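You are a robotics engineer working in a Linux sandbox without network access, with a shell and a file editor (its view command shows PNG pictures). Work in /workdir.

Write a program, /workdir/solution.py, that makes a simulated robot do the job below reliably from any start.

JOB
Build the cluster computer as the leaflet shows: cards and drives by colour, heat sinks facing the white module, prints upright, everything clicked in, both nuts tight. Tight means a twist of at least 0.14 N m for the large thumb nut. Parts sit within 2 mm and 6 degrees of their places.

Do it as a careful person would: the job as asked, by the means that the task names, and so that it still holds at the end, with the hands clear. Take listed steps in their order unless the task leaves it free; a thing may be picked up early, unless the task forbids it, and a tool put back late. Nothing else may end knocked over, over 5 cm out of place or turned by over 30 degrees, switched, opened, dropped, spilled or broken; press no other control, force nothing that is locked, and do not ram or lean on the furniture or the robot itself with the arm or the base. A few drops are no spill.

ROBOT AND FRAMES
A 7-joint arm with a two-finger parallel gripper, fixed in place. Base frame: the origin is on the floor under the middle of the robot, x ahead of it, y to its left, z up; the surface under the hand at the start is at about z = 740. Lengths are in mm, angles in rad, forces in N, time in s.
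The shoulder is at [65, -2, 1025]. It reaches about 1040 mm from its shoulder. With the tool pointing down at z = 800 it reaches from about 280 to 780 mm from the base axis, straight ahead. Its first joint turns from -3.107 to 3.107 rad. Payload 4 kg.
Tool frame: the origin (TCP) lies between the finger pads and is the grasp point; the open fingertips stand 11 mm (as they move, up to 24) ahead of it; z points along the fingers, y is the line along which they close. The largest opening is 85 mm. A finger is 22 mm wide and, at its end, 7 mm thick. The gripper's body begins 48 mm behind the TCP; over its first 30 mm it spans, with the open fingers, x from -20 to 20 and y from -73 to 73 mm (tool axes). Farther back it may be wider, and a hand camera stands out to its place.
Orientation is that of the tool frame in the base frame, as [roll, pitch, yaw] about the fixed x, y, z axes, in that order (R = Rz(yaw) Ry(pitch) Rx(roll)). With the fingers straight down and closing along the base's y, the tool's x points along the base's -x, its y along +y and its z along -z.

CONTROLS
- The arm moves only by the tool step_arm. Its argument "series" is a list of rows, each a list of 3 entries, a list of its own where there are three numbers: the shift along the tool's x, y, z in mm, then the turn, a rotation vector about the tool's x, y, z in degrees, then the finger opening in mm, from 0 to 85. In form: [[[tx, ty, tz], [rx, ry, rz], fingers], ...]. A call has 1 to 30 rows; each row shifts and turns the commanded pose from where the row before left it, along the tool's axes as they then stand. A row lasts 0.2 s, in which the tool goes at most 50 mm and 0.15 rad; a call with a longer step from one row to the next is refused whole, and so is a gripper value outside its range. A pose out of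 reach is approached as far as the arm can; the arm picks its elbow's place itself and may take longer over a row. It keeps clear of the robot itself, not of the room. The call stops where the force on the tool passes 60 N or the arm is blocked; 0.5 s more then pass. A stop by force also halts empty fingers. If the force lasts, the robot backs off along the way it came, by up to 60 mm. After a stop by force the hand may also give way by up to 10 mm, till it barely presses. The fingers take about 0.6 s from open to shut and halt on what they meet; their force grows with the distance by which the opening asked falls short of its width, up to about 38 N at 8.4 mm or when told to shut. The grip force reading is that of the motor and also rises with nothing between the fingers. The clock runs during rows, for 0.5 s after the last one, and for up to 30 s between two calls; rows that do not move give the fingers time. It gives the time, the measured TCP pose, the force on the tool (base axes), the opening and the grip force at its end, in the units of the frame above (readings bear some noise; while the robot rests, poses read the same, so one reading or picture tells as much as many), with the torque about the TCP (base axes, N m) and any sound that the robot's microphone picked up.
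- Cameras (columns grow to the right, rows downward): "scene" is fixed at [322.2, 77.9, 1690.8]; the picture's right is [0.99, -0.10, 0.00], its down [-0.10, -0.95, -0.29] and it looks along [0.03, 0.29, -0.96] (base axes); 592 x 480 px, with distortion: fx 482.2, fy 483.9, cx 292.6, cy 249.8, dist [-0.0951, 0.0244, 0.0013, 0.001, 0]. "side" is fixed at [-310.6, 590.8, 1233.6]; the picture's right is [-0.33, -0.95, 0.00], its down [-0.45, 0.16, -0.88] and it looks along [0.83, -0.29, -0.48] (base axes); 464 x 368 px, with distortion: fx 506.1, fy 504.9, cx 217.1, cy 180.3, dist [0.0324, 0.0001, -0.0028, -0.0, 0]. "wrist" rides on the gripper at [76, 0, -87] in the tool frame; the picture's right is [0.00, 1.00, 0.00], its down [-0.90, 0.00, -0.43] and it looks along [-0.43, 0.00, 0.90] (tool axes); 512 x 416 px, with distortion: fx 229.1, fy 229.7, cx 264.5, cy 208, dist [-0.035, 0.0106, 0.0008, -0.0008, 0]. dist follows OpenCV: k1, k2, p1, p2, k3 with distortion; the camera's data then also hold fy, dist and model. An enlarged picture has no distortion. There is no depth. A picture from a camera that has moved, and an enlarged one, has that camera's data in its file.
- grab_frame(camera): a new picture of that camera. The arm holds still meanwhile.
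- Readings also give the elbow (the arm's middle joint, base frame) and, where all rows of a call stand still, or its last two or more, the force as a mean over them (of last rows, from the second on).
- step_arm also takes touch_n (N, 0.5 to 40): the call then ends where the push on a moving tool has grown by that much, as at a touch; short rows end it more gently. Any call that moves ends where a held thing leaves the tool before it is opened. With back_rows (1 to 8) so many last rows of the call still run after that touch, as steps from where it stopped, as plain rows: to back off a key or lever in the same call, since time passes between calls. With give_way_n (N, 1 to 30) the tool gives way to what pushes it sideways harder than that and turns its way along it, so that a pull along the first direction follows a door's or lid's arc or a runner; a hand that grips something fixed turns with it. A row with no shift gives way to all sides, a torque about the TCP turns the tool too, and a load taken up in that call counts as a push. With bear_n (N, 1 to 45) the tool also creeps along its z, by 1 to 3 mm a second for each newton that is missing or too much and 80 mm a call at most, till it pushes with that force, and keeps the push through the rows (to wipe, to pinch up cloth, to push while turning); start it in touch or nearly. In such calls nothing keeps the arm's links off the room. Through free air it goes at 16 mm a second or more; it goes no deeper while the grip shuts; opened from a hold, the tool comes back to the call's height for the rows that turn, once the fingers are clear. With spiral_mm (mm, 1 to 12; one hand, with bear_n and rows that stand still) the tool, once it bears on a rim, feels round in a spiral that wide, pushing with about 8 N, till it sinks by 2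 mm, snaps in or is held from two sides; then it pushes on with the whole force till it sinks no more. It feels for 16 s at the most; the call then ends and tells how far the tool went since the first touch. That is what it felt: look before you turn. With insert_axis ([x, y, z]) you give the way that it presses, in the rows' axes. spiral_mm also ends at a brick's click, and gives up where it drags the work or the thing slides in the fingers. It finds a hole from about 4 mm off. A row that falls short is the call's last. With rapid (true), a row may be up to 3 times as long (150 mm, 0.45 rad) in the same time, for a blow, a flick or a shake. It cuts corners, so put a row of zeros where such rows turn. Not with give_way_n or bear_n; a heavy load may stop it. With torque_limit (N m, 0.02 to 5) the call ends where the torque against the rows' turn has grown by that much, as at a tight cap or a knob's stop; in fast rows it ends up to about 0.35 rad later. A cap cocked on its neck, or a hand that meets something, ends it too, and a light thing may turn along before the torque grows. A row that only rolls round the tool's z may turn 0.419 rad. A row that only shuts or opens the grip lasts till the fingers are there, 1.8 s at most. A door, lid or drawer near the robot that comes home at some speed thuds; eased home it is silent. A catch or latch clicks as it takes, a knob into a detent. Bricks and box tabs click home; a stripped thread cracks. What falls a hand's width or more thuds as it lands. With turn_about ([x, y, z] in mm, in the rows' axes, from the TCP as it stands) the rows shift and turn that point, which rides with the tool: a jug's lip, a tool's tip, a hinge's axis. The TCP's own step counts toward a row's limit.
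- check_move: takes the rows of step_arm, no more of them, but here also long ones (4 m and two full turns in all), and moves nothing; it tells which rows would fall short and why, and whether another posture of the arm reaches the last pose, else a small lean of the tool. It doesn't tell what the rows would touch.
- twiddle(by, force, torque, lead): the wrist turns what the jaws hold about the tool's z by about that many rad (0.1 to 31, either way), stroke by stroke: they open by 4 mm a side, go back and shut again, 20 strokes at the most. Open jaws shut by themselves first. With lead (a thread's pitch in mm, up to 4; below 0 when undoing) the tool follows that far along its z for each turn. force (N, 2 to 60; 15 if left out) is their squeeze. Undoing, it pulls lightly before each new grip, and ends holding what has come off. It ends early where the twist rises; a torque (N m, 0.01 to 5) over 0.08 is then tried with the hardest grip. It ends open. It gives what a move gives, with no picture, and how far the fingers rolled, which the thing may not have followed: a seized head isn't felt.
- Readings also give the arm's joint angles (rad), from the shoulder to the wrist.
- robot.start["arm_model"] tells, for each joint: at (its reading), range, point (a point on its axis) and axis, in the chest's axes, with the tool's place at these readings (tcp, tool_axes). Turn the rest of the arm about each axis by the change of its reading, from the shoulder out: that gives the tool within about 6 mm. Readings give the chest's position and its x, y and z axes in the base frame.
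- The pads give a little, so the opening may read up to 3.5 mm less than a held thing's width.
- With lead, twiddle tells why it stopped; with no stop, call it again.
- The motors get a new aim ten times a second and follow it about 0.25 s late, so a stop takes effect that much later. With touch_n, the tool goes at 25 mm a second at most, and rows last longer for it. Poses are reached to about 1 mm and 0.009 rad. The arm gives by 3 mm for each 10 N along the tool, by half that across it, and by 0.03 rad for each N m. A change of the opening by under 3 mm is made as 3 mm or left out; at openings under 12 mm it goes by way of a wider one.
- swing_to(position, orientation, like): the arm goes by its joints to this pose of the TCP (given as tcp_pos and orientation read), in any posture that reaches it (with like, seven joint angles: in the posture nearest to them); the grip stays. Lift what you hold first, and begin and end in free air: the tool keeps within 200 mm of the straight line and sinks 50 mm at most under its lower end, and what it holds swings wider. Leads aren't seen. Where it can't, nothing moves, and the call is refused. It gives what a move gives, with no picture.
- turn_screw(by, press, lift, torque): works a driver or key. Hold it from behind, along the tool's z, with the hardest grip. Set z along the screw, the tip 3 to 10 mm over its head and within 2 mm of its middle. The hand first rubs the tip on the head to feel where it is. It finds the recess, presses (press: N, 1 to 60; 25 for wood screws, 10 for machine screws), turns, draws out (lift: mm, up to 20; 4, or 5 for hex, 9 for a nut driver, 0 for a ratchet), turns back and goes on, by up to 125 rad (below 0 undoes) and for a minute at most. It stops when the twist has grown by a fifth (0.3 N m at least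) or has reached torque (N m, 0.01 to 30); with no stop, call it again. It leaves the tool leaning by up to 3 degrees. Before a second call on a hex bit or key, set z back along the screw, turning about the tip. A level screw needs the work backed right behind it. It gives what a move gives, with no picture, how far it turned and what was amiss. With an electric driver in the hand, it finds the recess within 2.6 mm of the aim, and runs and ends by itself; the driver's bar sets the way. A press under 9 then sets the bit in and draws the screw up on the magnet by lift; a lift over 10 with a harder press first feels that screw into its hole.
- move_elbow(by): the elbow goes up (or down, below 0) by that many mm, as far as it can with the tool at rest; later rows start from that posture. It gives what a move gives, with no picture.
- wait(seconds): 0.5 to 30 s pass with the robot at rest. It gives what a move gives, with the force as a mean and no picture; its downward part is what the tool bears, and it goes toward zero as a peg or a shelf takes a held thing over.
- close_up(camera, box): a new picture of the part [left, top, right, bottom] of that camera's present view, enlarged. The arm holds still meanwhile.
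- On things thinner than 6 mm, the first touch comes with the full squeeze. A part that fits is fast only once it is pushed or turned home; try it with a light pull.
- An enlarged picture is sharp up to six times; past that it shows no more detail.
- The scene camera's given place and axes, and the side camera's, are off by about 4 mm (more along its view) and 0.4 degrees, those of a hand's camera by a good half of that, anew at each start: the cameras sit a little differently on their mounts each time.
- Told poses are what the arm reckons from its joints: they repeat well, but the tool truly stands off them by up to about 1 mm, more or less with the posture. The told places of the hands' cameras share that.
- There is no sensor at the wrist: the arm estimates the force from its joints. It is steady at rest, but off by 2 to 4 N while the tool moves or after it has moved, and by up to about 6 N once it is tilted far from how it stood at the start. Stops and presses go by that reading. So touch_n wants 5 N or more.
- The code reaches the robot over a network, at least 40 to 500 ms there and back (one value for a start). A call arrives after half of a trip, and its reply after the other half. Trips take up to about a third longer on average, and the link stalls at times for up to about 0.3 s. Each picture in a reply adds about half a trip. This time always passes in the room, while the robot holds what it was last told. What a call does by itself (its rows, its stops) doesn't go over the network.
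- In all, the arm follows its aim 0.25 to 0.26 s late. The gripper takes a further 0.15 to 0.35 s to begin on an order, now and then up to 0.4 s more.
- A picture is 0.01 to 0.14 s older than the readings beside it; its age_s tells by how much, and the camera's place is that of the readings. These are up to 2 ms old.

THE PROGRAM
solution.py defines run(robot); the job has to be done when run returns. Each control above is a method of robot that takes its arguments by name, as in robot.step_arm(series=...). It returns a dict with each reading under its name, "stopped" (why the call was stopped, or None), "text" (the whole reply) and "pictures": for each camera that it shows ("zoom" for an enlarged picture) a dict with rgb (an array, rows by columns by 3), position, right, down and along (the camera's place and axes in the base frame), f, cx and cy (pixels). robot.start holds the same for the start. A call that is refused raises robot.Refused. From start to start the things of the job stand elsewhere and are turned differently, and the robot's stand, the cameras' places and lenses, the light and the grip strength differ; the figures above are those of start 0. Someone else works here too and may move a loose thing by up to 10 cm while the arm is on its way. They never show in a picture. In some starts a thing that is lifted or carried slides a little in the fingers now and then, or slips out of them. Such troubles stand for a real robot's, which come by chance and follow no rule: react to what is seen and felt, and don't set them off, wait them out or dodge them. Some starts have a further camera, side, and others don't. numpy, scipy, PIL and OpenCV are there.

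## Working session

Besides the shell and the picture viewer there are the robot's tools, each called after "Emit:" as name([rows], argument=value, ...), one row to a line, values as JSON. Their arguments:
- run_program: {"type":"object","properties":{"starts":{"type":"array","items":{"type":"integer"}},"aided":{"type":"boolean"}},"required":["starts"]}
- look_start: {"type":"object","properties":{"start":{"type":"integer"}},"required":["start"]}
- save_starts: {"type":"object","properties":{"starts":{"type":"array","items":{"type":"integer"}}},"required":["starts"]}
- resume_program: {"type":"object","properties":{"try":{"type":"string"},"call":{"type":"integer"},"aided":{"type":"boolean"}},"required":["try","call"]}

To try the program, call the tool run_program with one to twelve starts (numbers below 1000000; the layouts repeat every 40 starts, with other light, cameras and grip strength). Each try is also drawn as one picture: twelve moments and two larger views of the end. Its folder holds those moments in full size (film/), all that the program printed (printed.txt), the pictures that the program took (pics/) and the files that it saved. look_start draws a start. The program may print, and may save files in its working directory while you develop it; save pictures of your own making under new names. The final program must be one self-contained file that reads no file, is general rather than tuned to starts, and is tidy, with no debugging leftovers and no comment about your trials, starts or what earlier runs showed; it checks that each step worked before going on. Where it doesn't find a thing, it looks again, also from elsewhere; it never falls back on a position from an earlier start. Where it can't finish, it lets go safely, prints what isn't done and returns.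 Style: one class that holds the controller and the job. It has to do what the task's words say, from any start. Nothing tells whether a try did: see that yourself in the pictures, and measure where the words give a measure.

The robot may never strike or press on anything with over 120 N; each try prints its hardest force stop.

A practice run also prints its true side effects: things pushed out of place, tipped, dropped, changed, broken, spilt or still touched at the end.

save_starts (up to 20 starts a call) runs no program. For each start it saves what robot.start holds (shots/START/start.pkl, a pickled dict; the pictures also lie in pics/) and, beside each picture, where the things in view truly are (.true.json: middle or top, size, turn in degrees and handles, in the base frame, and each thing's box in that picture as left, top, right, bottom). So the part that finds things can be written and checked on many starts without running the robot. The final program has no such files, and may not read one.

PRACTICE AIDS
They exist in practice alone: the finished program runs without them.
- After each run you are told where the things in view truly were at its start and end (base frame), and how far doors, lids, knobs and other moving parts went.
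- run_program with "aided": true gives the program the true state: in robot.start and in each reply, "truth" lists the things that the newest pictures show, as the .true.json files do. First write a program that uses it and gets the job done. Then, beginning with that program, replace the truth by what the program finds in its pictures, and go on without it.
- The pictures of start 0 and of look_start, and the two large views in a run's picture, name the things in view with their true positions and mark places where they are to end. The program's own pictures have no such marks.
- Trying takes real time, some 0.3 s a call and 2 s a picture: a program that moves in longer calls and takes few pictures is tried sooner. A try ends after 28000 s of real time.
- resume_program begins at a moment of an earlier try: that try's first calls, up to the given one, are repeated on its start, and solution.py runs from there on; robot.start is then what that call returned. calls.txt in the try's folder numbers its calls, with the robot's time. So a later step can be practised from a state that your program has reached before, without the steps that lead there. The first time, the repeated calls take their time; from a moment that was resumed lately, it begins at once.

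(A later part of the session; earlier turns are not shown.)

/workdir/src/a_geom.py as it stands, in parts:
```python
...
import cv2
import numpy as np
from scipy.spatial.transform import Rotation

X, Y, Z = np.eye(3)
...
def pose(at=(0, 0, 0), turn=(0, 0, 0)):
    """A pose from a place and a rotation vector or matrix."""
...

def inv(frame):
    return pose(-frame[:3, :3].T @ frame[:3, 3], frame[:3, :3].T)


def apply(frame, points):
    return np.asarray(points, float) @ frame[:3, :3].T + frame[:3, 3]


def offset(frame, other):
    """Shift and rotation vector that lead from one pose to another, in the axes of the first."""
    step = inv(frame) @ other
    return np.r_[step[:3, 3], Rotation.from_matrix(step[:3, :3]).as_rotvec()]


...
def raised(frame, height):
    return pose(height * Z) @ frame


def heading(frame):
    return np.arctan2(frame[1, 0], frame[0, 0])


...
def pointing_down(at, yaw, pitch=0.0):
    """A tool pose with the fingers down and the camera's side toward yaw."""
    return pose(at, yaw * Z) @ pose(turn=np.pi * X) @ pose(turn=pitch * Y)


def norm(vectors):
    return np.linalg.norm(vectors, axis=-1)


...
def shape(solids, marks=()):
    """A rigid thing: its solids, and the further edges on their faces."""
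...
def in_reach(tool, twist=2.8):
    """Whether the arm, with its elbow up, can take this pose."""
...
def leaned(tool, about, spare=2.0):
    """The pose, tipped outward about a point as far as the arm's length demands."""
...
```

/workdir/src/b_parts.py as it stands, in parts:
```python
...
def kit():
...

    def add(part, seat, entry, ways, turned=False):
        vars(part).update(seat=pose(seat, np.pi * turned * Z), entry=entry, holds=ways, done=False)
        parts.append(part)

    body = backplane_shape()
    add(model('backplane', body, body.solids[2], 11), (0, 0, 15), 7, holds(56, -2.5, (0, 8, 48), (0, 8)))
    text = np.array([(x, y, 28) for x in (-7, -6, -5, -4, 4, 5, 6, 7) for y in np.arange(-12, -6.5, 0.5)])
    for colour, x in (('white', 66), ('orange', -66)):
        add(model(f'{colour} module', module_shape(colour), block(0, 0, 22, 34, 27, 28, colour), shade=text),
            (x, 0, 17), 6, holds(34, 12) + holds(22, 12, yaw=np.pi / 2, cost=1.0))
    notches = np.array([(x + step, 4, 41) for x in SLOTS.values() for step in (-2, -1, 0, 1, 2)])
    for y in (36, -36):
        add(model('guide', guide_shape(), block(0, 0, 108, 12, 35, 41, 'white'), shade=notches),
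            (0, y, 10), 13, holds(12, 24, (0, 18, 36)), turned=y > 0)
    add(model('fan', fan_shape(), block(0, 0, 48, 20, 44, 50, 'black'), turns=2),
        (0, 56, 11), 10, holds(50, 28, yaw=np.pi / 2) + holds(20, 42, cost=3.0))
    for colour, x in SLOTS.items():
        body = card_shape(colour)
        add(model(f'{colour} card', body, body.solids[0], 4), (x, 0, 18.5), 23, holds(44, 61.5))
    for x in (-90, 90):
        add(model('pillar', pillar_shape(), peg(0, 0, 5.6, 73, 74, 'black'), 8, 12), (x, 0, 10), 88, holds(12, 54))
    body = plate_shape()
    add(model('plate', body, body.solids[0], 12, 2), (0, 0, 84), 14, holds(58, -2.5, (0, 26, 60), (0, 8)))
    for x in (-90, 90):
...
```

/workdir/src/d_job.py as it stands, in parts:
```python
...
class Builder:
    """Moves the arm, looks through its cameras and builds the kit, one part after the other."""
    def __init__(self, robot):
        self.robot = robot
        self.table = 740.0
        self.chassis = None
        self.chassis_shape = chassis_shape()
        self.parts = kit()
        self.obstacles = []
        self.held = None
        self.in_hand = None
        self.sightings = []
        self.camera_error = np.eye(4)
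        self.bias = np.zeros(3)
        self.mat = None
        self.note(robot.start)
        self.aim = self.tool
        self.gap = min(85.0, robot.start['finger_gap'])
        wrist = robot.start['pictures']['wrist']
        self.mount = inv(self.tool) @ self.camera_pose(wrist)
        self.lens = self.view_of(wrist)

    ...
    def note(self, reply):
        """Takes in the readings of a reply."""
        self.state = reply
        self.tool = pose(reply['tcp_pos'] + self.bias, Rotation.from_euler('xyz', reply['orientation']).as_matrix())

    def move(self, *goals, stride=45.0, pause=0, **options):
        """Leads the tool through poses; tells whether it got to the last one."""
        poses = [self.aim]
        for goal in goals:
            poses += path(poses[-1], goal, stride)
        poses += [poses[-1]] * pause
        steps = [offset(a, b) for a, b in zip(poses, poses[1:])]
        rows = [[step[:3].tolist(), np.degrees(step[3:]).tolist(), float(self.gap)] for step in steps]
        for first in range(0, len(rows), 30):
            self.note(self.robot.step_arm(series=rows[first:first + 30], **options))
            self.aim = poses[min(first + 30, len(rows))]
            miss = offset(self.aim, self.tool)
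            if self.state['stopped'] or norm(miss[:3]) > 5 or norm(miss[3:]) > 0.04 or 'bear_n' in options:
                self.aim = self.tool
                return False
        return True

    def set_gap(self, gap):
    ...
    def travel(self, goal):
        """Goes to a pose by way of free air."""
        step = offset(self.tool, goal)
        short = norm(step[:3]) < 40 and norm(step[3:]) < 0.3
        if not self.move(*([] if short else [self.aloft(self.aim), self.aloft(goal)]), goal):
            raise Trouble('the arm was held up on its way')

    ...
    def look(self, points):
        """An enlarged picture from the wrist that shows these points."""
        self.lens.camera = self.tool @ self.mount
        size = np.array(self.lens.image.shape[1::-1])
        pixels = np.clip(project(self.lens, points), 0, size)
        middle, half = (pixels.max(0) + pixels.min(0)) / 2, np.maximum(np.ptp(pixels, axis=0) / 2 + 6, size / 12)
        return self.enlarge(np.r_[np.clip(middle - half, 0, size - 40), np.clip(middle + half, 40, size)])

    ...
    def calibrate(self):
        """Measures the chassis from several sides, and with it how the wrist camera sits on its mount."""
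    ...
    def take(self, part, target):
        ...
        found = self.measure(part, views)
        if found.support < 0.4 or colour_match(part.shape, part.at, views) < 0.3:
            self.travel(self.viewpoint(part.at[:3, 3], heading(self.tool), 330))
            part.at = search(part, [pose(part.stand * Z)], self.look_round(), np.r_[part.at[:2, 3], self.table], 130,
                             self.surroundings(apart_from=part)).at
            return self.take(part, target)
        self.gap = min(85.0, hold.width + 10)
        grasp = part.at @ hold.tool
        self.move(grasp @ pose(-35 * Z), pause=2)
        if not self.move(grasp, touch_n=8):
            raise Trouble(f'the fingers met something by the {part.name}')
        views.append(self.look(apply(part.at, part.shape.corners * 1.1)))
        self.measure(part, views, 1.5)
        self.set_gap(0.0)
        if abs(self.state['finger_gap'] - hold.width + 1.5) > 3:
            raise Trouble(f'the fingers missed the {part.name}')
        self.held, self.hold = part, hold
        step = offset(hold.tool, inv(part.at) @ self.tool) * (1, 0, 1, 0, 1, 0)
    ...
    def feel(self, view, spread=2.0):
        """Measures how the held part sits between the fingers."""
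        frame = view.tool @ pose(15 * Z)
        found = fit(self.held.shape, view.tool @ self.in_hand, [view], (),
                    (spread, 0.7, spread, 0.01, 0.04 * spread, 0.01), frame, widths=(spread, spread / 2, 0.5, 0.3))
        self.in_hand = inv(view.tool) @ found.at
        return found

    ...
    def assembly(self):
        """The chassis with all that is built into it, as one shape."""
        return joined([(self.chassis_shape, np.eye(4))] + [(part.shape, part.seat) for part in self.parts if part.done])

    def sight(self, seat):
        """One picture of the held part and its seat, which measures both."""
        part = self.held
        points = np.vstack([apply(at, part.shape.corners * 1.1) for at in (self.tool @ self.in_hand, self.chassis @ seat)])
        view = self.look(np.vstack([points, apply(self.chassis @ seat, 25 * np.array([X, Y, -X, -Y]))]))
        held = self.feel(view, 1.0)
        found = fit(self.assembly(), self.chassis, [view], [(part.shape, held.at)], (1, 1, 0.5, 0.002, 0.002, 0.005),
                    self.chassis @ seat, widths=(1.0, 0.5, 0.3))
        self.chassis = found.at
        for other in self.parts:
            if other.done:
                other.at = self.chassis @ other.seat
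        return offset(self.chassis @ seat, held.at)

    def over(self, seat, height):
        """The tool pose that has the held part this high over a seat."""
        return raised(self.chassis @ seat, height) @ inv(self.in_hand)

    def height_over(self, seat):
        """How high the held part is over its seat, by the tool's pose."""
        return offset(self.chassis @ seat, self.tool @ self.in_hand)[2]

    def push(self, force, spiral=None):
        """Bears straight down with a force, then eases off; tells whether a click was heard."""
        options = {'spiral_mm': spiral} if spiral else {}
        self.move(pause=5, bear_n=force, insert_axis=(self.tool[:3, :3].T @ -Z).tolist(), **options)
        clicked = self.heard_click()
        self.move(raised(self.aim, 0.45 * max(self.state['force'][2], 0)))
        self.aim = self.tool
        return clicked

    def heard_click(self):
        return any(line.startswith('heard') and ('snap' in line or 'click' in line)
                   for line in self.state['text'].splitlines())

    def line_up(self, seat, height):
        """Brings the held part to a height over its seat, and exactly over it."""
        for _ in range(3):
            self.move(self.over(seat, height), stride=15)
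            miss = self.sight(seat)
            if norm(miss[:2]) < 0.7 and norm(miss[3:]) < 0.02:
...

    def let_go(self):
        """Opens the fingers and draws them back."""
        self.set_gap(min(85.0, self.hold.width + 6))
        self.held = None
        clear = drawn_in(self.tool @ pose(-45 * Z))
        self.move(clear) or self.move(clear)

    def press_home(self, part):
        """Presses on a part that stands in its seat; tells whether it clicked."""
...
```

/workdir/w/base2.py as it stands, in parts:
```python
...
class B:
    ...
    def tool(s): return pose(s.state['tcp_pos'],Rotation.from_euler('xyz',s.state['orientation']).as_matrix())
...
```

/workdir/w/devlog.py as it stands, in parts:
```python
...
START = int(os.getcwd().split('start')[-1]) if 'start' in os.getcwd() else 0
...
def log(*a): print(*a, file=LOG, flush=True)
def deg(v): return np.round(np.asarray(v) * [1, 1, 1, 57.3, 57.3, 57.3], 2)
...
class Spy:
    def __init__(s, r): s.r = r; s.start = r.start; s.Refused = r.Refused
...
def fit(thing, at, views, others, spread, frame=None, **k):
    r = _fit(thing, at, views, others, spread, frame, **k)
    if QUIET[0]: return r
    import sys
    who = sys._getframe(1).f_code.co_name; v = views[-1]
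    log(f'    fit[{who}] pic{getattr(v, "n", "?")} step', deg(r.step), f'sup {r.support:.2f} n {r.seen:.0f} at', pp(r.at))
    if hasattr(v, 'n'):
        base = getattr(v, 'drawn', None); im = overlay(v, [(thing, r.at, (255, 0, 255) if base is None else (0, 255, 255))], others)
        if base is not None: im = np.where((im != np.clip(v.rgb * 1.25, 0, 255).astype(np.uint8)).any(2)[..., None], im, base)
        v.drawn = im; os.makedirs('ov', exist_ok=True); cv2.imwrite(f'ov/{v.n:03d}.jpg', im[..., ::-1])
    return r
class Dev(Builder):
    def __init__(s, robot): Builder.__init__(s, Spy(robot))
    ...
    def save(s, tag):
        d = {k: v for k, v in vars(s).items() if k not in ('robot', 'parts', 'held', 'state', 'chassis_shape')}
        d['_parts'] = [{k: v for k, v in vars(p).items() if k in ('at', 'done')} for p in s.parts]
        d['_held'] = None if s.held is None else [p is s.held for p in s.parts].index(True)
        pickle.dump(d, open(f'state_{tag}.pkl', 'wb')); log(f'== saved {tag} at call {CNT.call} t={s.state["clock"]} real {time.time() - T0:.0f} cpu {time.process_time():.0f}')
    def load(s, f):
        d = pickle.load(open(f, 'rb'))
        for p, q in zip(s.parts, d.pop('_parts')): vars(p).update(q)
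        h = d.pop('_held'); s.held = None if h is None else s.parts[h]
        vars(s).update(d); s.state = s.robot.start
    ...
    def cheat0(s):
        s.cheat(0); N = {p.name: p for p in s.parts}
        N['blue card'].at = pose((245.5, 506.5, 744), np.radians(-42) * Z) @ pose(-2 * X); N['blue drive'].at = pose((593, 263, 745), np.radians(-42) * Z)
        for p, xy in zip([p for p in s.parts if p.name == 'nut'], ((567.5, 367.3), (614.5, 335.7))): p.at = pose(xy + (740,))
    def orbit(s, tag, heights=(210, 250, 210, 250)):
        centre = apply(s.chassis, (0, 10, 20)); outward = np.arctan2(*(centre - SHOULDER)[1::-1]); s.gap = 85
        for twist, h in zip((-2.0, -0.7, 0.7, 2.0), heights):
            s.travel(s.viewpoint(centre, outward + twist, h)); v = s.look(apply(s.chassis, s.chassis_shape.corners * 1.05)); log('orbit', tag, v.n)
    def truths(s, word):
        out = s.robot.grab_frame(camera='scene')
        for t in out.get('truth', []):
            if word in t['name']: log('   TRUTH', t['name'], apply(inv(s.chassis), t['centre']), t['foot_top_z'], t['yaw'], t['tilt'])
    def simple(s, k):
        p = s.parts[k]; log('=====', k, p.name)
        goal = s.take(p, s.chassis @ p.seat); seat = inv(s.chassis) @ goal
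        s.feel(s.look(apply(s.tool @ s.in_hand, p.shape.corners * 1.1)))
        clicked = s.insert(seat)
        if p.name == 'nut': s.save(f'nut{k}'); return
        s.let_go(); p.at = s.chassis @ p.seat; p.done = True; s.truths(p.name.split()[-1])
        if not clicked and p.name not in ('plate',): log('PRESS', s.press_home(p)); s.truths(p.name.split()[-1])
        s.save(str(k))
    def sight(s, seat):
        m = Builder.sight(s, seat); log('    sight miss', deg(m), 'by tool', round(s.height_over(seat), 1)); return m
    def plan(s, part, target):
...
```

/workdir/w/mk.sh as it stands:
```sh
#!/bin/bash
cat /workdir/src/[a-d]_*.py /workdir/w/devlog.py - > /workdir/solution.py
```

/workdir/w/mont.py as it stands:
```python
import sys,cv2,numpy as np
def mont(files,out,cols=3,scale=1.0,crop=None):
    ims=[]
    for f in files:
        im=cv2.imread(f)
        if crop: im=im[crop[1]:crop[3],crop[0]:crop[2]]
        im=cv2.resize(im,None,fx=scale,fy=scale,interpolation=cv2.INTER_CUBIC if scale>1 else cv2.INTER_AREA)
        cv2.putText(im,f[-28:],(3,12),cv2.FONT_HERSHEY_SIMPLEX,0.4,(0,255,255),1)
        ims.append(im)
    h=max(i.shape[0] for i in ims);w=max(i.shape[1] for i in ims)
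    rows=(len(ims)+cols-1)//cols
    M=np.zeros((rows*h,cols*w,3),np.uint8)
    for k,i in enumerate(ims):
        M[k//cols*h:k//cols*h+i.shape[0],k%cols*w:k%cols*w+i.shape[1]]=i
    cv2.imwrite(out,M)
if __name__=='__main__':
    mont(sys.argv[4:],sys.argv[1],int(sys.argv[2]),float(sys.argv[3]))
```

View /workdir/w/m.png

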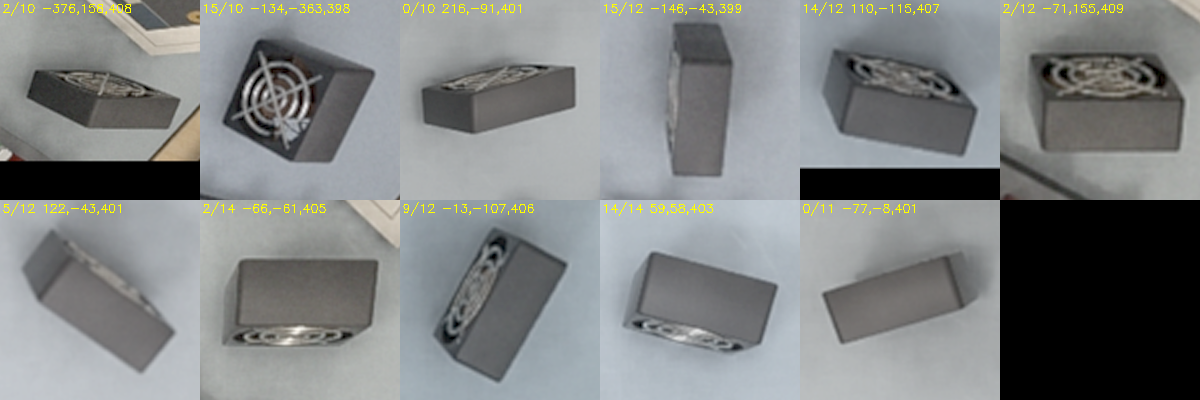

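View /workdir/w/m2.png

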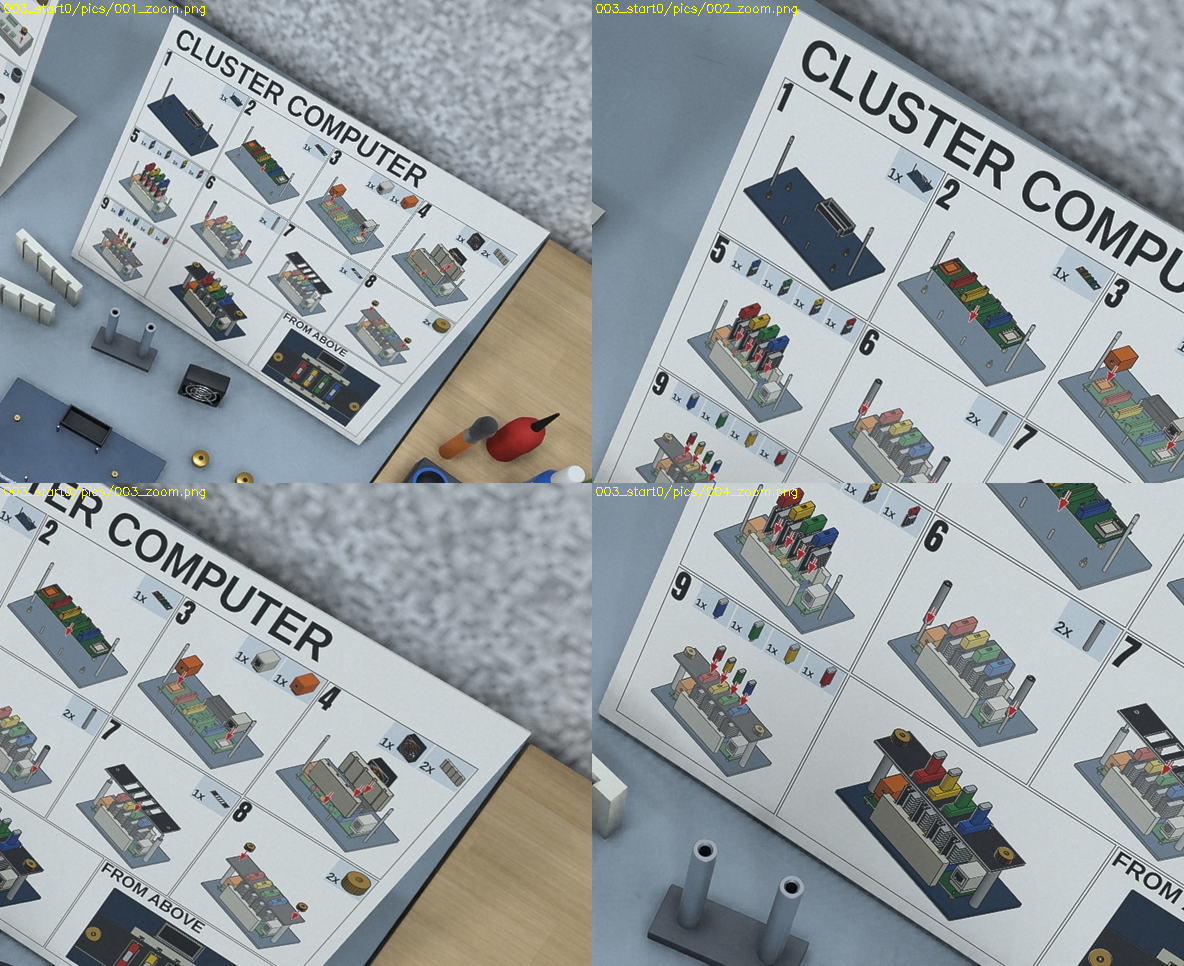

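```bash
cd /workdir; python3 - <<'E'
s=open('src/d_job.py').read()
s=s.replace("        self.aim = self.tool\n        self.gap = min","        self.gap = min")
s=s.replace("poses = [self.aim]","poses = [self.tool]")
s=s.replace("""            self.aim = poses[min(first + 30, len(rows))]
            miss = offset(self.aim, self.tool)
            if self.state['stopped'] or norm(miss[:3]) > 5 or norm(miss[3:]) > 0.04 or 'bear_n' in options:
                self.aim = self.tool
                return False
        return True
""","""            miss = offset(poses[min(first + 30, len(rows))], self.tool)
            if self.state['stopped'] or norm(miss[:3]) > 8 or norm(miss[3:]) > 0.05:
                return False
        return True

    def nudge(self, goal, **options):
        \"\"\"A fine move; it leaves out a turn that is too small for the arm to make.\"\"\"
        if norm(offset(self.tool, goal)[3:]) < 0.009:
            point = self.in_hand[:3, 3] if self.held else np.zeros(3)
            goal = pose(apply(goal, point) - apply(self.tool, point)) @ self.tool
        return self.move(goal, **options)
""")
s=s.replace("self.aim","self.tool")
a=s.index("    def sight(self, seat):"); b=s.index("    def let_go(self):")
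s=s[:a]+'''    def sight(self, seat):
        """Measures the held part and its seat in one picture; gives the tool pose that has the part seated."""
        part = self.held
        points = np.vstack([apply(at, part.shape.corners * 1.1) for at in (self.tool @ self.in_hand, self.chassis @ seat)])
        view = self.look(np.vstack([points, apply(self.chassis @ seat, 25 * np.array([X, Y, -X, -Y]))]))
        held = self.feel(view, 1.0)
        found = fit(self.assembly(), self.chassis, [view], [(part.shape, held.at)], (1, 1, 0.3, 0.002, 0.002, 0.005),
                    self.chassis @ seat, widths=(1.0, 0.5, 0.3))
        self.chassis = pose(np.r_[(found.at + self.chassis)[:2, 3] / 2, self.table], heading(found.at + self.chassis) * Z)
        for other in self.parts:
            if other.done:
                other.at = self.chassis @ other.seat
        return found.at @ seat @ inv(self.in_hand)

    def short_of(self, seated):
        """How far the held part is from its seat: sideways, and in height."""
        step = (self.tool @ self.in_hand - seated @ self.in_hand)[:3, 3]
        return norm(step[:2]), step[2]

    def push(self, force):
        """Pushes straight down up to a force; tells whether a click was heard."""
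        self.move(raised(self.tool, -0.6 * force - 12), stride=2, touch_n=force)
        return self.heard_click()

    def feel_in(self, force, width):
        """Feels round for the opening under the held part, then pushes; tells whether a click was heard."""
        self.move(pause=5, bear_n=force, spiral_mm=width, insert_axis=(self.tool[:3, :3].T @ -Z).tolist())
        return self.heard_click()

    def heard_click(self):
        return any(line.startswith('heard') and ('snap' in line or 'click' in line)
                   for line in self.state['text'].splitlines())

    def line_up(self, seat, height):
        """Brings the held part exactly over its seat; gives the tool pose that has it seated."""
        seated = self.sight(seat)
        for _ in range(3):
            self.nudge(raised(seated, height), stride=15)
            seated = self.sight(seat)
            if self.short_of(seated)[0] < 0.6:
                break
        return seated

    def insert(self, seat):
        """Sets the held part into its seat; tells whether it clicked."""
        part = self.held
        self.travel(raised(self.chassis @ seat, part.entry + 15) @ inv(self.in_hand))
        seated = self.line_up(seat, part.entry + 3)
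        self.move(raised(self.tool, -part.entry - 12), touch_n=8, stride=5)
        clicked = self.heard_click()
        seated = self.sight(seat)
        if part.name == 'nut':
            return False
        if self.short_of(seated)[1] > 3:
            clicked |= self.feel_in(10, 2.5)
            seated = self.sight(seat)
        for force in (12, 16, 20, 24, 28):
            if not clicked:
                clicked |= self.push(force)
        self.sight(seat)
        return clicked

'''+s[b:]
s=s.replace("""        self.move(grasp @ pose(-35 * Z), pause=2)
        if not self.move(grasp, touch_n=8):""","""        self.move(grasp @ pose(-35 * Z), pause=2)
        if not self.nudge(grasp, touch_n=8):""")
open('src/d_job.py','w').write(s)
s=open('w/devlog.py').read()
s=s.replace("s.aim","s.tool")
s=s.replace("m = Builder.sight(s, seat); log('    sight miss', deg(m), 'by tool', round(s.height_over(seat), 1)); return m","m = Builder.sight(s, seat); log('    sight miss', deg(offset(m @ s.in_hand, s.tool @ s.in_hand)), 'in hand', deg(offset(s.hold.tool, inv(s.in_hand)))); return m")
s=s.replace("        if not clicked and p.name not in ('plate',): log('PRESS', s.press_home(p)); s.truths(p.name.split()[-1])\n","")
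s=s.replace("apply(inv(s.chassis), t['centre'])","apply(inv(s.chassis), t['centre']).round(1)")
s=s.replace("log(f'    fit[{who}]","if who not in ('settle',): log(f'    fit[{who}]")
open('w/devlog.py','w').write(s)
s=open('src/b_parts.py').read()
s=s.replace("(0, y, 10), 13","(0, y, 9.4), 13").replace("(('white', 66), ('orange', -66))","(('white', 67), ('orange', -67))")
open('src/b_parts.py','w').write(s)
E
w/mk.sh <<'E'
def run(robot):
    b = Dev(robot); b.load('/workdir/runs/012_start0/state_4.pkl'); b.note(robot.start); N = {p.name: p for p in b.parts}
    try:
        b.gap = 85
        for name, turn, pitch in (('fan', -np.pi/2, 0.0), ('fan', np.pi/2, 0.0), ('green drive', 0, 0), ('green drive', np.pi, 0), ('green drive', np.pi/2, 0)):
            p = N[name]; c = apply(p.at, p.shape.middle); t = pointing_down(c, heading(p.at) + turn); t[:3, 3] += 75 * Z + 20 * t[:3, 0]
            t = leaned(t, c)
            if in_reach(t, 3.0): b.travel(t); v = b.look(apply(p.at, p.shape.corners * 1.1)); log('LOOK', name, turn, v.n)
        for k in range(5, 13): b.simple(k)
    except Exception: log(traceback.format_exc())
E
```

```text
(no output)
```

Emit:
resume_program(try="runs/012_start0", call=134, aided=true)

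```text
start 0: the program crashed; ended at 171 s after 0 calls; force stops 0; side effects: none; picture: runs/013_start0/film.png
truly, at the start (base frame, mm): cluster chassis middle [410.0, 380.0, 789.0], turned -37.0 degrees; cream card guide middle [370.0, 590.0, 760.0], turned -34.0 degrees; cream card guide middle [417.0, 625.0, 760.0], turned -53.0 degrees; cooling fan middle [581.0, 449.0, 765.0], turned 153.0 degrees; silver pillar middle [480.0, 526.0, 785.0], turned -31.0 degrees; silver pillar middle [517.0, 504.0, 785.0], turned -31.0 degrees; black top plate middle [361.0, 217.0, 754.0], turned -39.0 degrees; green backplane middle [208.0, 372.0, 758.0], turned 160.0 degrees; orange power module middle [532.0, 217.0, 754.0], turned 60.0 degrees; white network module middle [518.0, 138.0, 754.0], turned 94.0 degrees; red compute card middle [268.0, 486.0, 782.0], turned -42.0 degrees; red flash drive middle [569.0, 284.0, 763.0], turned -42.0 degrees; yellow compute card middle [223.0, 527.0, 782.0], turned -42.0 degrees; yellow flash drive middle [617.0, 242.0, 763.0], turned -42.0 degrees; green compute card middle [290.0, 466.0, 782.0], turned -42.0 degrees; green flash drive middle [545.0, 306.0, 763.0], turned -42.0 degrees
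truly, at the end (base frame, mm): cluster chassis middle [410.0, 380.0, 789.0], turned -37.0 degrees; cream card guide middle [426.0, 401.0, 769.0], turned 143.0 degrees; cream card guide middle [382.0, 342.0, 769.0], turned -37.0 degrees; cooling fan middle [581.0, 449.0, 765.0], turned 153.0 degrees; silver pillar middle [480.0, 526.0, 785.0], turned -31.0 degrees; silver pillar middle [517.0, 504.0, 785.0], turned -31.0 degrees; black top plate middle [361.0, 217.0, 754.0], turned -39.0 degrees; green backplane middle [404.0, 372.0, 761.0], turned -37.0 degrees; orange power module middle [350.0, 412.0, 771.0], turned -38.0 degrees; white network module middle [458.0, 331.0, 771.0], turned -36.0 degrees; red compute card middle [268.0, 486.0, 782.0], turned -42.0 degrees; red flash drive middle [569.0, 284.0, 763.0], turned -42.0 degrees; yellow compute card middle [223.0, 527.0, 782.0], turned -42.0 degrees; yellow flash drive middle [617.0, 242.0, 763.0], turned -42.0 degrees; green compute card middle [290.0, 466.0, 782.0], turned -42.0 degrees; green flash drive middle [545.0, 306.0, 763.0], turned -42.0 degrees
Traceback (most recent call last):
  File "solution.py", line 1190, in run
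    b = Dev(robot); b.load('/workdir/runs/012_start0/state_4.pkl'); b.note(robot.start); N = {p.name: p for p in b.parts}
  File "solution.py", line 1134, in __init__
    def __init__(s, robot): Builder.__init__(s, Spy(robot))
                            ~~~~~~~~~~~~~~~~^^^^^^^^^^^^^^^
  File "solution.py", line 773, in __init__
    wrist = robot.start['pictures']['wrist']
            ~~~~~~~~~~~~~~~~~~~~~~~^^^^^^^^^
KeyError: 'wrist'
```

```bash
cd /workdir; python3 - <<'E'
s=open('w/devlog.py').read()
s=s.replace("    def __init__(s, robot): Builder.__init__(s, Spy(robot))\n","""    def __init__(s, robot, state=None):
        spy = Spy(robot)
        if state: spy.start = {**robot.start, 'pictures': pickle.load(open('/workdir/shots/0/start.pkl', 'rb'))['pictures']}
        Builder.__init__(s, spy)
        if state: s.load(f'/workdir/runs/{state}.pkl'); s.note(robot.start)
""")
s=s.replace("        pickle.dump(d, open(f'state_{tag}.pkl'","        d['_call'] = CNT.call; pickle.dump(d, open(f'state_{tag}.pkl'")
s=s.replace("        h = d.pop('_held');","        CNT.call = d.pop('_call', 134); h = d.pop('_held');")
open('w/devlog.py','w').write(s)
E
w/mk.sh <<'E'
def run(robot):
    b = Dev(robot, '012_start0/state_4'); N = {p.name: p for p in b.parts}
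    try:
        b.gap = 85
        for name, turn, pitch in (('fan', -np.pi/2, 0.0), ('fan', np.pi/2, 0.0), ('green drive', 0, 0), ('green drive', np.pi, 0), ('green drive', np.pi/2, 0)):
            p = N[name]; c = apply(p.at, p.shape.middle); t = pointing_down(c, heading(p.at) + turn); t[:3, 3] += 75 * Z + 20 * t[:3, 0]
            t = leaned(t, c)
            if in_reach(t, 3.0): b.travel(t); v = b.look(apply(p.at, p.shape.corners * 1.1)); log('LOOK', name, turn, v.n)
        for k in range(5, 13): b.simple(k)
    except Exception: log(traceback.format_exc())
E
```

```text
(no output)
```

Emit:
resume_program(try="runs/012_start0", call=134, aided=true)

```text
start 0: the program ran to its end; ended at 204 s after 19 calls; force stops 0; side effects: cluster fan is still touched; picture: runs/014_start0/film.png
truly, at the start (base frame, mm): cluster chassis middle [410.0, 380.0, 789.0], turned -37.0 degrees; cream card guide middle [370.0, 590.0, 760.0], turned -34.0 degrees; cream card guide middle [417.0, 625.0, 760.0], turned -53.0 degrees; cooling fan middle [581.0, 449.0, 765.0], turned 153.0 degrees; silver pillar middle [480.0, 526.0, 785.0], turned -31.0 degrees; silver pillar middle [517.0, 504.0, 785.0], turned -31.0 degrees; black top plate middle [361.0, 217.0, 754.0], turned -39.0 degrees; green backplane middle [208.0, 372.0, 758.0], turned 160.0 degrees; orange power module middle [532.0, 217.0, 754.0], turned 60.0 degrees; white network module middle [518.0, 138.0, 754.0], turned 94.0 degrees; red compute card middle [268.0, 486.0, 782.0], turned -42.0 degrees; red flash drive middle [569.0, 284.0, 763.0], turned -42.0 degrees; yellow compute card middle [223.0, 527.0, 782.0], turned -42.0 degrees; yellow flash drive middle [617.0,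 242.0, 763.0], turned -42.0 degrees; green compute card middle [290.0, 466.0, 782.0], turned -42.0 degrees; green flash drive middle [545.0, 306.0, 763.0], turned -42.0 degrees
truly, at the end (base frame, mm): cluster chassis middle [410.0, 380.0, 789.0], turned -37.0 degrees; cream card guide middle [426.0, 401.0, 769.0], turned 143.0 degrees; cream card guide middle [382.0, 342.0, 769.0], turned -37.0 degrees; cooling fan middle [433.0, 410.0, 815.0], turned 143.0 degrees; silver pillar middle [480.0, 526.0, 785.0], turned -31.0 degrees; silver pillar middle [517.0, 504.0, 785.0], turned -31.0 degrees; black top plate middle [361.0, 217.0, 754.0], turned -39.0 degrees; green backplane middle [404.0, 372.0, 761.0], turned -37.0 degrees; orange power module middle [350.0, 412.0, 771.0], turned -38.0 degrees; white network module middle [458.0, 331.0, 771.0], turned -36.0 degrees; red compute card middle [268.0, 486.0, 782.0], turned -42.0 degrees; red flash drive middle [569.0, 284.0, 763.0], turned -42.0 degrees; yellow compute card middle [223.0, 527.0, 782.0], turned -42.0 degrees; yellow flash drive middle [617.0, 242.0, 763.0], turned -42.0 degrees; green compute card middle [290.0, 466.0, 782.0], turned -42.0 degrees; green flash drive middle [545.0, 306.0, 763.0], turned -42.0 degrees
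```

```bash
cd /workdir; cut -c1-220 runs/014_start0/log.txt; python3 w/mont.py w/m.png 3 0.9 runs/014_start0/pics/*zoom.png
```

```text
  #135 move [590.1 466.8 840.   63.    0. ] miss [-0.43 -0.94  1.47  0.32 -0.29  0.2 ]  F [-1.2, -0.4, -0.8] gap 85.2 t=175.2 
LOOK fan -1.5707963267948966 1
  #137 move [ 571.9  431.2  840.  -117.     0. ] miss [ 0.45 -0.48  0.18  0.21 -0.   -0.12]  F [-1.1, -1.9, -0.9] gap 85.2 t=181.0 
LOOK fan 1.5707963267948966 2
  #139 move [559.9 292.6 837.5 -42.    0. ] miss [-0.31 -0.18 -1.07  0.21 -0.17 -0.  ]  F [-0.1, -1.2, -0.8] gap 85.2 t=184.1 
LOOK green drive 0 3
  #141 move [530.1 319.4 837.5 138.    0. ] miss [-0.2   0.55  0.27  0.09 -0.52 -0.03]  F [-0.3, -1.2, -0.5] gap 85.2 t=189.7 
LOOK green drive 3.141592653589793 4
  #143 move [558.4 320.9 837.5  48.    0. ] miss [-0.67  0.15 -0.09  0.38  0.23  0.21]  F [-0.5, -0.4, -0.1] gap 85.2 t=193.3 
LOOK green drive 1.5707963267948966 5
===== 5 fan
    plan (50, array([-0.  ,  0.  , 48.83]), 0.0, array([  0.71, 687.78, 788.83,  -0.  ,  -0.  ,   0.39]), array([  0.84, 558.69, 802.56,   0.  ,  -0.  ,   0.09])) 0.4s
  #145 move [581.  449.  843.8  63.    0. ] miss [ 0.07 -0.66 -0.55 -0.21 -0.11 -0.2 ]  F [-1.2, 0.8, -1.4] gap 85.2 t=195.6 
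    fit[measure] pic6 step [-0.33  0.5  -0.25 -0.1   0.02 -0.26] sup 0.78 n 92 at [580.9 449.6 739.7 -27.3   0.1]
  #147 move [581.  449.7 823.6  62.7   0.1] miss [ 0.1  -0.13 -0.43  0.19 -0.02  0.06] {'pause': 2} F [0.0, 0.0, -0.3] gap 60.5 t=197.0 
  #148 move [581.  449.7 788.6  62.7   0.2] miss [0.3  0.15 0.17 0.   0.   0.  ] {'touch_n': 8} F [-0.5, -0.3, -0.4] gap 60.5 t=198.9 
    fit[measure] pic7 step [-0.05 -0.13  0.1  -0.11  0.03  0.06] sup 0.78 n 180 at [580.8 449.5 739.9 -27.2   0.2]
  #150 move [581.1 449.8 788.5  62.7   0.3] miss [ 0.05  0.01  0.1   0.05  0.01 -0.01] {'pause': 1} F [-0.3, -0.4, -0.4] gap 50.1 t=200.8 
  #151 move [581.1 449.9 803.4  62.7   0.3] miss [-0.48  0.59  0.2   0.    0.    0.  ] {'stride': 10} F [0.0, -0.2, -0.3] gap 50.1 t=201.7 
    fit[feel] pic8 step [ 0.13  0.26 -0.07 -0.15 -0.31 -0.02] sup 0.80 n 69 at [581.1 448.8 754.8 -27.3   0.6]
  #153 move [432.9 412.7 828.   53.    0. ] miss [-1.12  0.84 -9.84 -0.55  0.12  0.13]  F [-0.2, -1.0, 16.5] gap 50.1 t=204.3 STOP
Traceback (most recent call last):
  File "solution.py", line 1201, in run
    for k in range(5, 13): b.simple(k)
                           ~~~~~~~~^^^
  File "solution.py", line 1184, in simple
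    clicked = s.insert(seat)
  File "solution.py", line 1057, in insert
    self.travel(raised(self.chassis @ seat, part.entry + 15) @ inv(self.in_hand))
    ~~~~~~~~~~~^^^^^^^^^^^^^^^^^^^^^^^^^^^^^^^^^^^^^^^^^^^^^^^^^^^^^^^^^^^^^^^^^^
  File "solution.py", line 824, in travel
    raise Trouble('the arm was held up on its way')
<run_path>.Trouble: the arm was held up on its way
```

View /workdir/w/m.png

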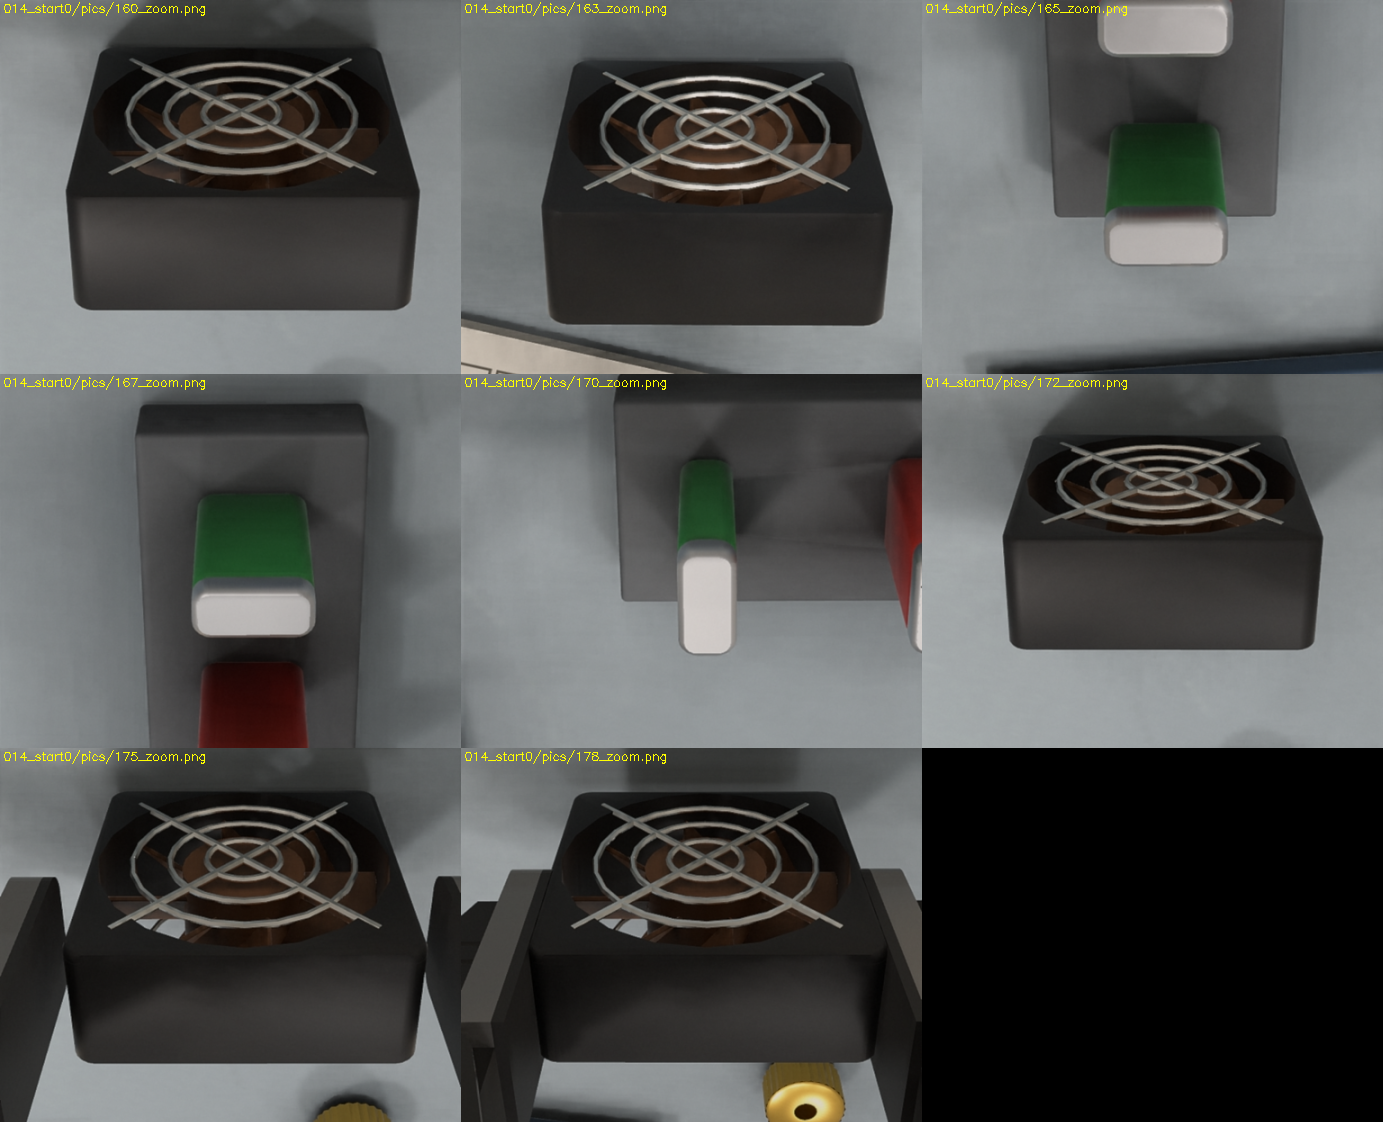

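```bash
cd /workdir; python3 - <<'E'
import pickle,numpy as np
d=pickle.load(open('runs/012_start0/state_4.pkl','rb')); print(np.linalg.svd(d['chassis'][:3,:3])[1])
s=open('src/a_geom.py').read()
s=s.replace("""def inv(frame):
    return pose(-frame[:3, :3].T @ frame[:3, 3], frame[:3, :3].T)


""","")
s=s.replace("import numpy as np\n","import numpy as np\nfrom numpy.linalg import inv\n")
open('src/a_geom.py','w').write(s)
s=open('src/b_parts.py').read()
s=s.replace("(0, 56, 11), 10,","(0, 56, 11), 28,")
open('src/b_parts.py','w').write(s)
E
w/mk.sh <<'E'
def run(robot):
    b = Dev(robot); b.cheat0()
    try:
        b.calibrate(); b.save('cal')
        for k in range(14):
            b.simple(k)
            if k in (2, 5, 9, 12) and START == 0: b.orbit(k); b.save(str(k))
    except Exception: log(traceback.format_exc())
E
```

```text
[1.00759649 0.96555846 0.9307865 ]
```

Emit:
run_program(starts=[0,40,80,120], aided=true)

```text
start 0: the program ran to its end; ended at 513 s after 353 calls; force stops 0; side effects: cluster nut is still touched; picture: runs/015_start0/film.png
truly, at the start (base frame, mm): cluster chassis middle [410.0, 380.0, 789.0], turned -37.0 degrees; cream card guide middle [370.0, 590.0, 760.0], turned -34.0 degrees; cream card guide middle [417.0, 625.0, 760.0], turned -53.0 degrees; cooling fan middle [581.0, 449.0, 765.0], turned 153.0 degrees; silver pillar middle [480.0, 526.0, 785.0], turned -31.0 degrees; silver pillar middle [517.0, 504.0, 785.0], turned -31.0 degrees; black top plate middle [361.0, 217.0, 754.0], turned -39.0 degrees; green backplane middle [208.0, 372.0, 758.0], turned 160.0 degrees; orange power module middle [532.0, 217.0, 754.0], turned 60.0 degrees; white network module middle [518.0, 138.0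, 754.0], turned 94.0 degrees; red compute card middle [268.0, 486.0, 782.0], turned -42.0 degrees; red flash drive middle [569.0, 284.0, 763.0], turned -42.0 degrees; yellow compute card middle [223.0, 527.0, 782.0], turned -42.0 degrees; yellow flash drive middle [617.0, 242.0, 763.0], turned -42.0 degrees; green compute card middle [290.0, 466.0, 782.0], turned -42.0 degrees; green flash drive middle [545.0, 306.0, 763.0], turned -42.0 degrees
truly, at the end (base frame, mm): cluster chassis middle [410.0, 379.0, 789.0], turned -37.0 degrees; cream card guide middle [426.0, 401.0, 770.0], turned 142.0 degrees; cream card guide middle [380.0, 341.0, 771.0], turned -37.0 degrees; cooling fan middle [438.0, 416.0, 774.0], turned 142.0 degrees; silver pillar middle [332.0, 426.0, 786.0], turned -34.0 degrees; silver pillar middle [475.0, 317.0, 786.0], turned -38.0 degrees; black top plate middle [404.0, 371.0, 825.0], turned -38.0 degrees; green backplane middle [404.0, 371.0, 761.0], turned -37.0 degrees; orange power module middle [351.0, 412.0, 772.0], turned -38.0 degrees; white network module middle [457.0, 330.0, 771.0], turned -38.0 degrees; red compute card middle [374.0, 393.0, 798.0], turned -37.0 degrees; red flash drive middle [569.0, 284.0, 763.0], turned -42.0 degrees; yellow compute card middle [395.0, 377.0, 798.0], turned -38.0 degrees; yellow flash drive middle [617.0, 242.0, 763.0], turned -42.0 degrees; green compute card middle [415.0, 362.0, 799.0], turned -38.0 degrees; green flash drive middle [545.0, 306.0, 763.0], turned -42.0 degrees

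start 40: the program ran to its end; ended at 6 s after 1 calls; force stops 0; side effects: none; picture: runs/015_start40/film.png
truly, at the start (base frame, mm): cluster chassis middle [410.0, 380.0, 789.0], turned -37.0 degrees; cream card guide middle [370.0, 590.0, 760.0], turned -34.0 degrees; cream card guide middle [417.0, 625.0, 760.0], turned -53.0 degrees; cooling fan middle [581.0, 449.0, 765.0], turned 153.0 degrees; silver pillar middle [480.0, 526.0, 785.0], turned -31.0 degrees; silver pillar middle [517.0, 504.0, 785.0], turned -31.0 degrees; black top plate middle [361.0, 217.0, 754.0], turned -39.0 degrees; green backplane middle [208.0, 372.0, 758.0], turned 160.0 degrees; orange power module middle [532.0, 217.0, 754.0], turned 60.0 degrees; white network module middle [518.0, 138.0, 754.0], turned 94.0 degrees; red compute card middle [268.0, 486.0, 782.0], turned -42.0 degrees; red flash drive middle [569.0, 284.0, 763.0], turned -42.0 degrees; yellow compute card middle [223.0, 527.0, 782.0], turned -42.0 degrees; yellow flash drive middle [617.0, 242.0, 763.0], turned -42.0 degrees; green compute card middle [290.0, 466.0, 782.0], turned -42.0 degrees; green flash drive middle [545.0, 306.0, 763.0], turned -42.0 degrees
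truly, at the end (base frame, mm): cluster chassis middle [410.0, 380.0, 789.0], turned -37.0 degrees; cream card guide middle [370.0, 590.0, 760.0], turned -34.0 degrees; cream card guide middle [417.0, 625.0, 760.0], turned -53.0 degrees; cooling fan middle [581.0, 449.0, 765.0], turned 153.0 degrees; silver pillar middle [480.0, 526.0, 785.0], turned -31.0 degrees; silver pillar middle [517.0, 504.0, 785.0], turned -31.0 degrees; black top plate middle [361.0, 217.0, 754.0], turned -39.0 degrees; green backplane middle [208.0, 372.0, 758.0], turned 160.0 degrees; orange power module middle [532.0, 217.0, 754.0], turned 60.0 degrees; white network module middle [518.0, 138.0, 754.0], turned 94.0 degrees; red compute card middle [268.0, 486.0, 782.0], turned -42.0 degrees; red flash drive middle [569.0, 284.0, 763.0], turned -42.0 degrees; yellow compute card middle [223.0, 527.0, 782.0], turned -42.0 degrees; yellow flash drive middle [617.0, 242.0, 763.0], turned -42.0 degrees; green compute card middle [290.0, 466.0, 782.0], turned -42.0 degrees; green flash drive middle [545.0, 306.0, 763.0], turned -42.0 degrees

start 80: the program ran to its end; ended at 482 s after 343 calls; force stops 0; side effects: cluster nut is still touched; picture: runs/015_start80/film.png
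truly, at the start (base frame, mm): cluster chassis middle [410.0, 380.0, 789.0], turned -37.0 degrees; cream card guide middle [370.0, 590.0, 760.0], turned -34.0 degrees; cream card guide middle [417.0, 625.0, 760.0], turned -53.0 degrees; cooling fan middle [581.0, 449.0, 765.0], turned 153.0 degrees; silver pillar middle [480.0, 526.0, 785.0], turned -31.0 degrees; silver pillar middle [517.0, 504.0, 785.0], turned -31.0 degrees; black top plate middle [361.0, 217.0, 754.0], turned -39.0 degrees; green backplane middle [208.0, 372.0, 758.0], turned 160.0 degrees; orange power module middle [532.0, 217.0, 754.0], turned 60.0 degrees; white network module middle [518.0, 138.0, 754.0], turned 94.0 degrees; red compute card middle [268.0, 486.0, 782.0], turned -42.0 degrees; red flash drive middle [569.0, 284.0, 763.0], turned -42.0 degrees; yellow compute card middle [223.0, 527.0, 782.0], turned -42.0 degrees; yellow flash drive middle [617.0, 242.0, 763.0], turned -42.0 degrees; green compute card middle [290.0, 466.0, 782.0], turned -42.0 degrees; green flash drive middle [545.0, 306.0, 763.0], turned -42.0 degrees
truly, at the end (base frame, mm): cluster chassis middle [410.0, 380.0, 789.0], turned -37.0 degrees; cream card guide middle [426.0, 402.0, 770.0], turned 143.0 degrees; cream card guide middle [381.0, 341.0, 771.0], turned -37.0 degrees; cooling fan middle [438.0, 417.0, 774.0], turned 143.0 degrees; silver pillar middle [332.0, 427.0, 786.0], turned -9.0 degrees; silver pillar middle [476.0, 318.0, 786.0], turned -38.0 degrees; black top plate middle [404.0, 373.0, 825.0], turned -37.0 degrees; green backplane middle [404.0, 372.0, 763.0], turned -37.0 degrees; orange power module middle [350.0, 412.0, 772.0], turned -37.0 degrees; white network module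 middle [457.0, 331.0, 772.0], turned -37.0 degrees; red compute card middle [374.0, 394.0, 799.0], turned -37.0 degrees; red flash drive middle [569.0, 284.0, 763.0], turned -42.0 degrees; yellow compute card middle [395.0, 379.0, 799.0], turned -37.0 degrees; yellow flash drive middle [617.0, 242.0, 763.0], turned -42.0 degrees; green compute card middle [416.0, 362.0, 800.0], turned -37.0 degrees; green flash drive middle [545.0, 306.0, 763.0], turned -42.0 degrees

start 120: the program ran to its end; ended at 566 s after 343 calls; force stops 0; side effects: cluster nut is still touched; picture: runs/015_start120/film.png
truly, at the start (base frame, mm): cluster chassis middle [410.0, 380.0, 789.0], turned -37.0 degrees; cream card guide middle [370.0, 590.0, 760.0], turned -34.0 degrees; cream card guide middle [417.0, 625.0, 760.0], turned -53.0 degrees; cooling fan middle [581.0, 449.0, 765.0], turned 153.0 degrees; silver pillar middle [480.0, 526.0, 785.0], turned -31.0 degrees; silver pillar middle [517.0, 504.0, 785.0], turned -31.0 degrees; black top plate middle [361.0, 217.0, 754.0], turned -39.0 degrees; green backplane middle [208.0, 372.0, 758.0], turned 160.0 degrees; orange power module middle [532.0, 217.0, 754.0], turned 60.0 degrees; white network module middle [518.0, 138.0, 754.0], turned 94.0 degrees; red compute card middle [268.0, 486.0, 782.0], turned -42.0 degrees; red flash drive middle [569.0, 284.0, 763.0], turned -42.0 degrees; yellow compute card middle [223.0, 527.0, 782.0], turned -42.0 degrees; yellow flash drive middle [617.0, 242.0, 763.0], turned -42.0 degrees; green compute card middle [290.0, 466.0, 782.0], turned -42.0 degrees; green flash drive middle [545.0, 306.0, 763.0], turned -42.0 degrees
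truly, at the end (base frame, mm): cluster chassis middle [410.0, 380.0, 789.0], turned -37.0 degrees; cream card guide middle [427.0, 402.0, 770.0], turned 143.0 degrees; cream card guide middle [381.0, 342.0, 770.0], turned -37.0 degrees; cooling fan middle [438.0, 417.0, 774.0], turned 143.0 degrees; silver pillar middle [332.0, 427.0, 786.0], turned -9.0 degrees; silver pillar middle [476.0, 318.0, 786.0], turned -38.0 degrees; black top plate middle [403.0, 370.0, 842.0], turned -35.0 degrees; green backplane middle [404.0, 372.0, 761.0], turned -37.0 degrees; orange power module middle [351.0, 413.0, 771.0], turned -38.0 degrees; white network module middle [458.0, 332.0, 771.0], turned -38.0 degrees; red compute card middle [379.0, 391.0, 801.0], turned -37.0 degrees; red flash drive middle [569.0, 284.0, 763.0], turned -42.0 degrees; yellow compute card middle [396.0, 378.0, 798.0], turned -37.0 degrees; yellow flash drive middle [617.0, 242.0, 763.0], turned -42.0 degrees; green compute card middle [416.0, 363.0, 798.0], turned -38.0 degrees; green flash drive middle [545.0, 306.0, 763.0], turned -42.0 degrees
```

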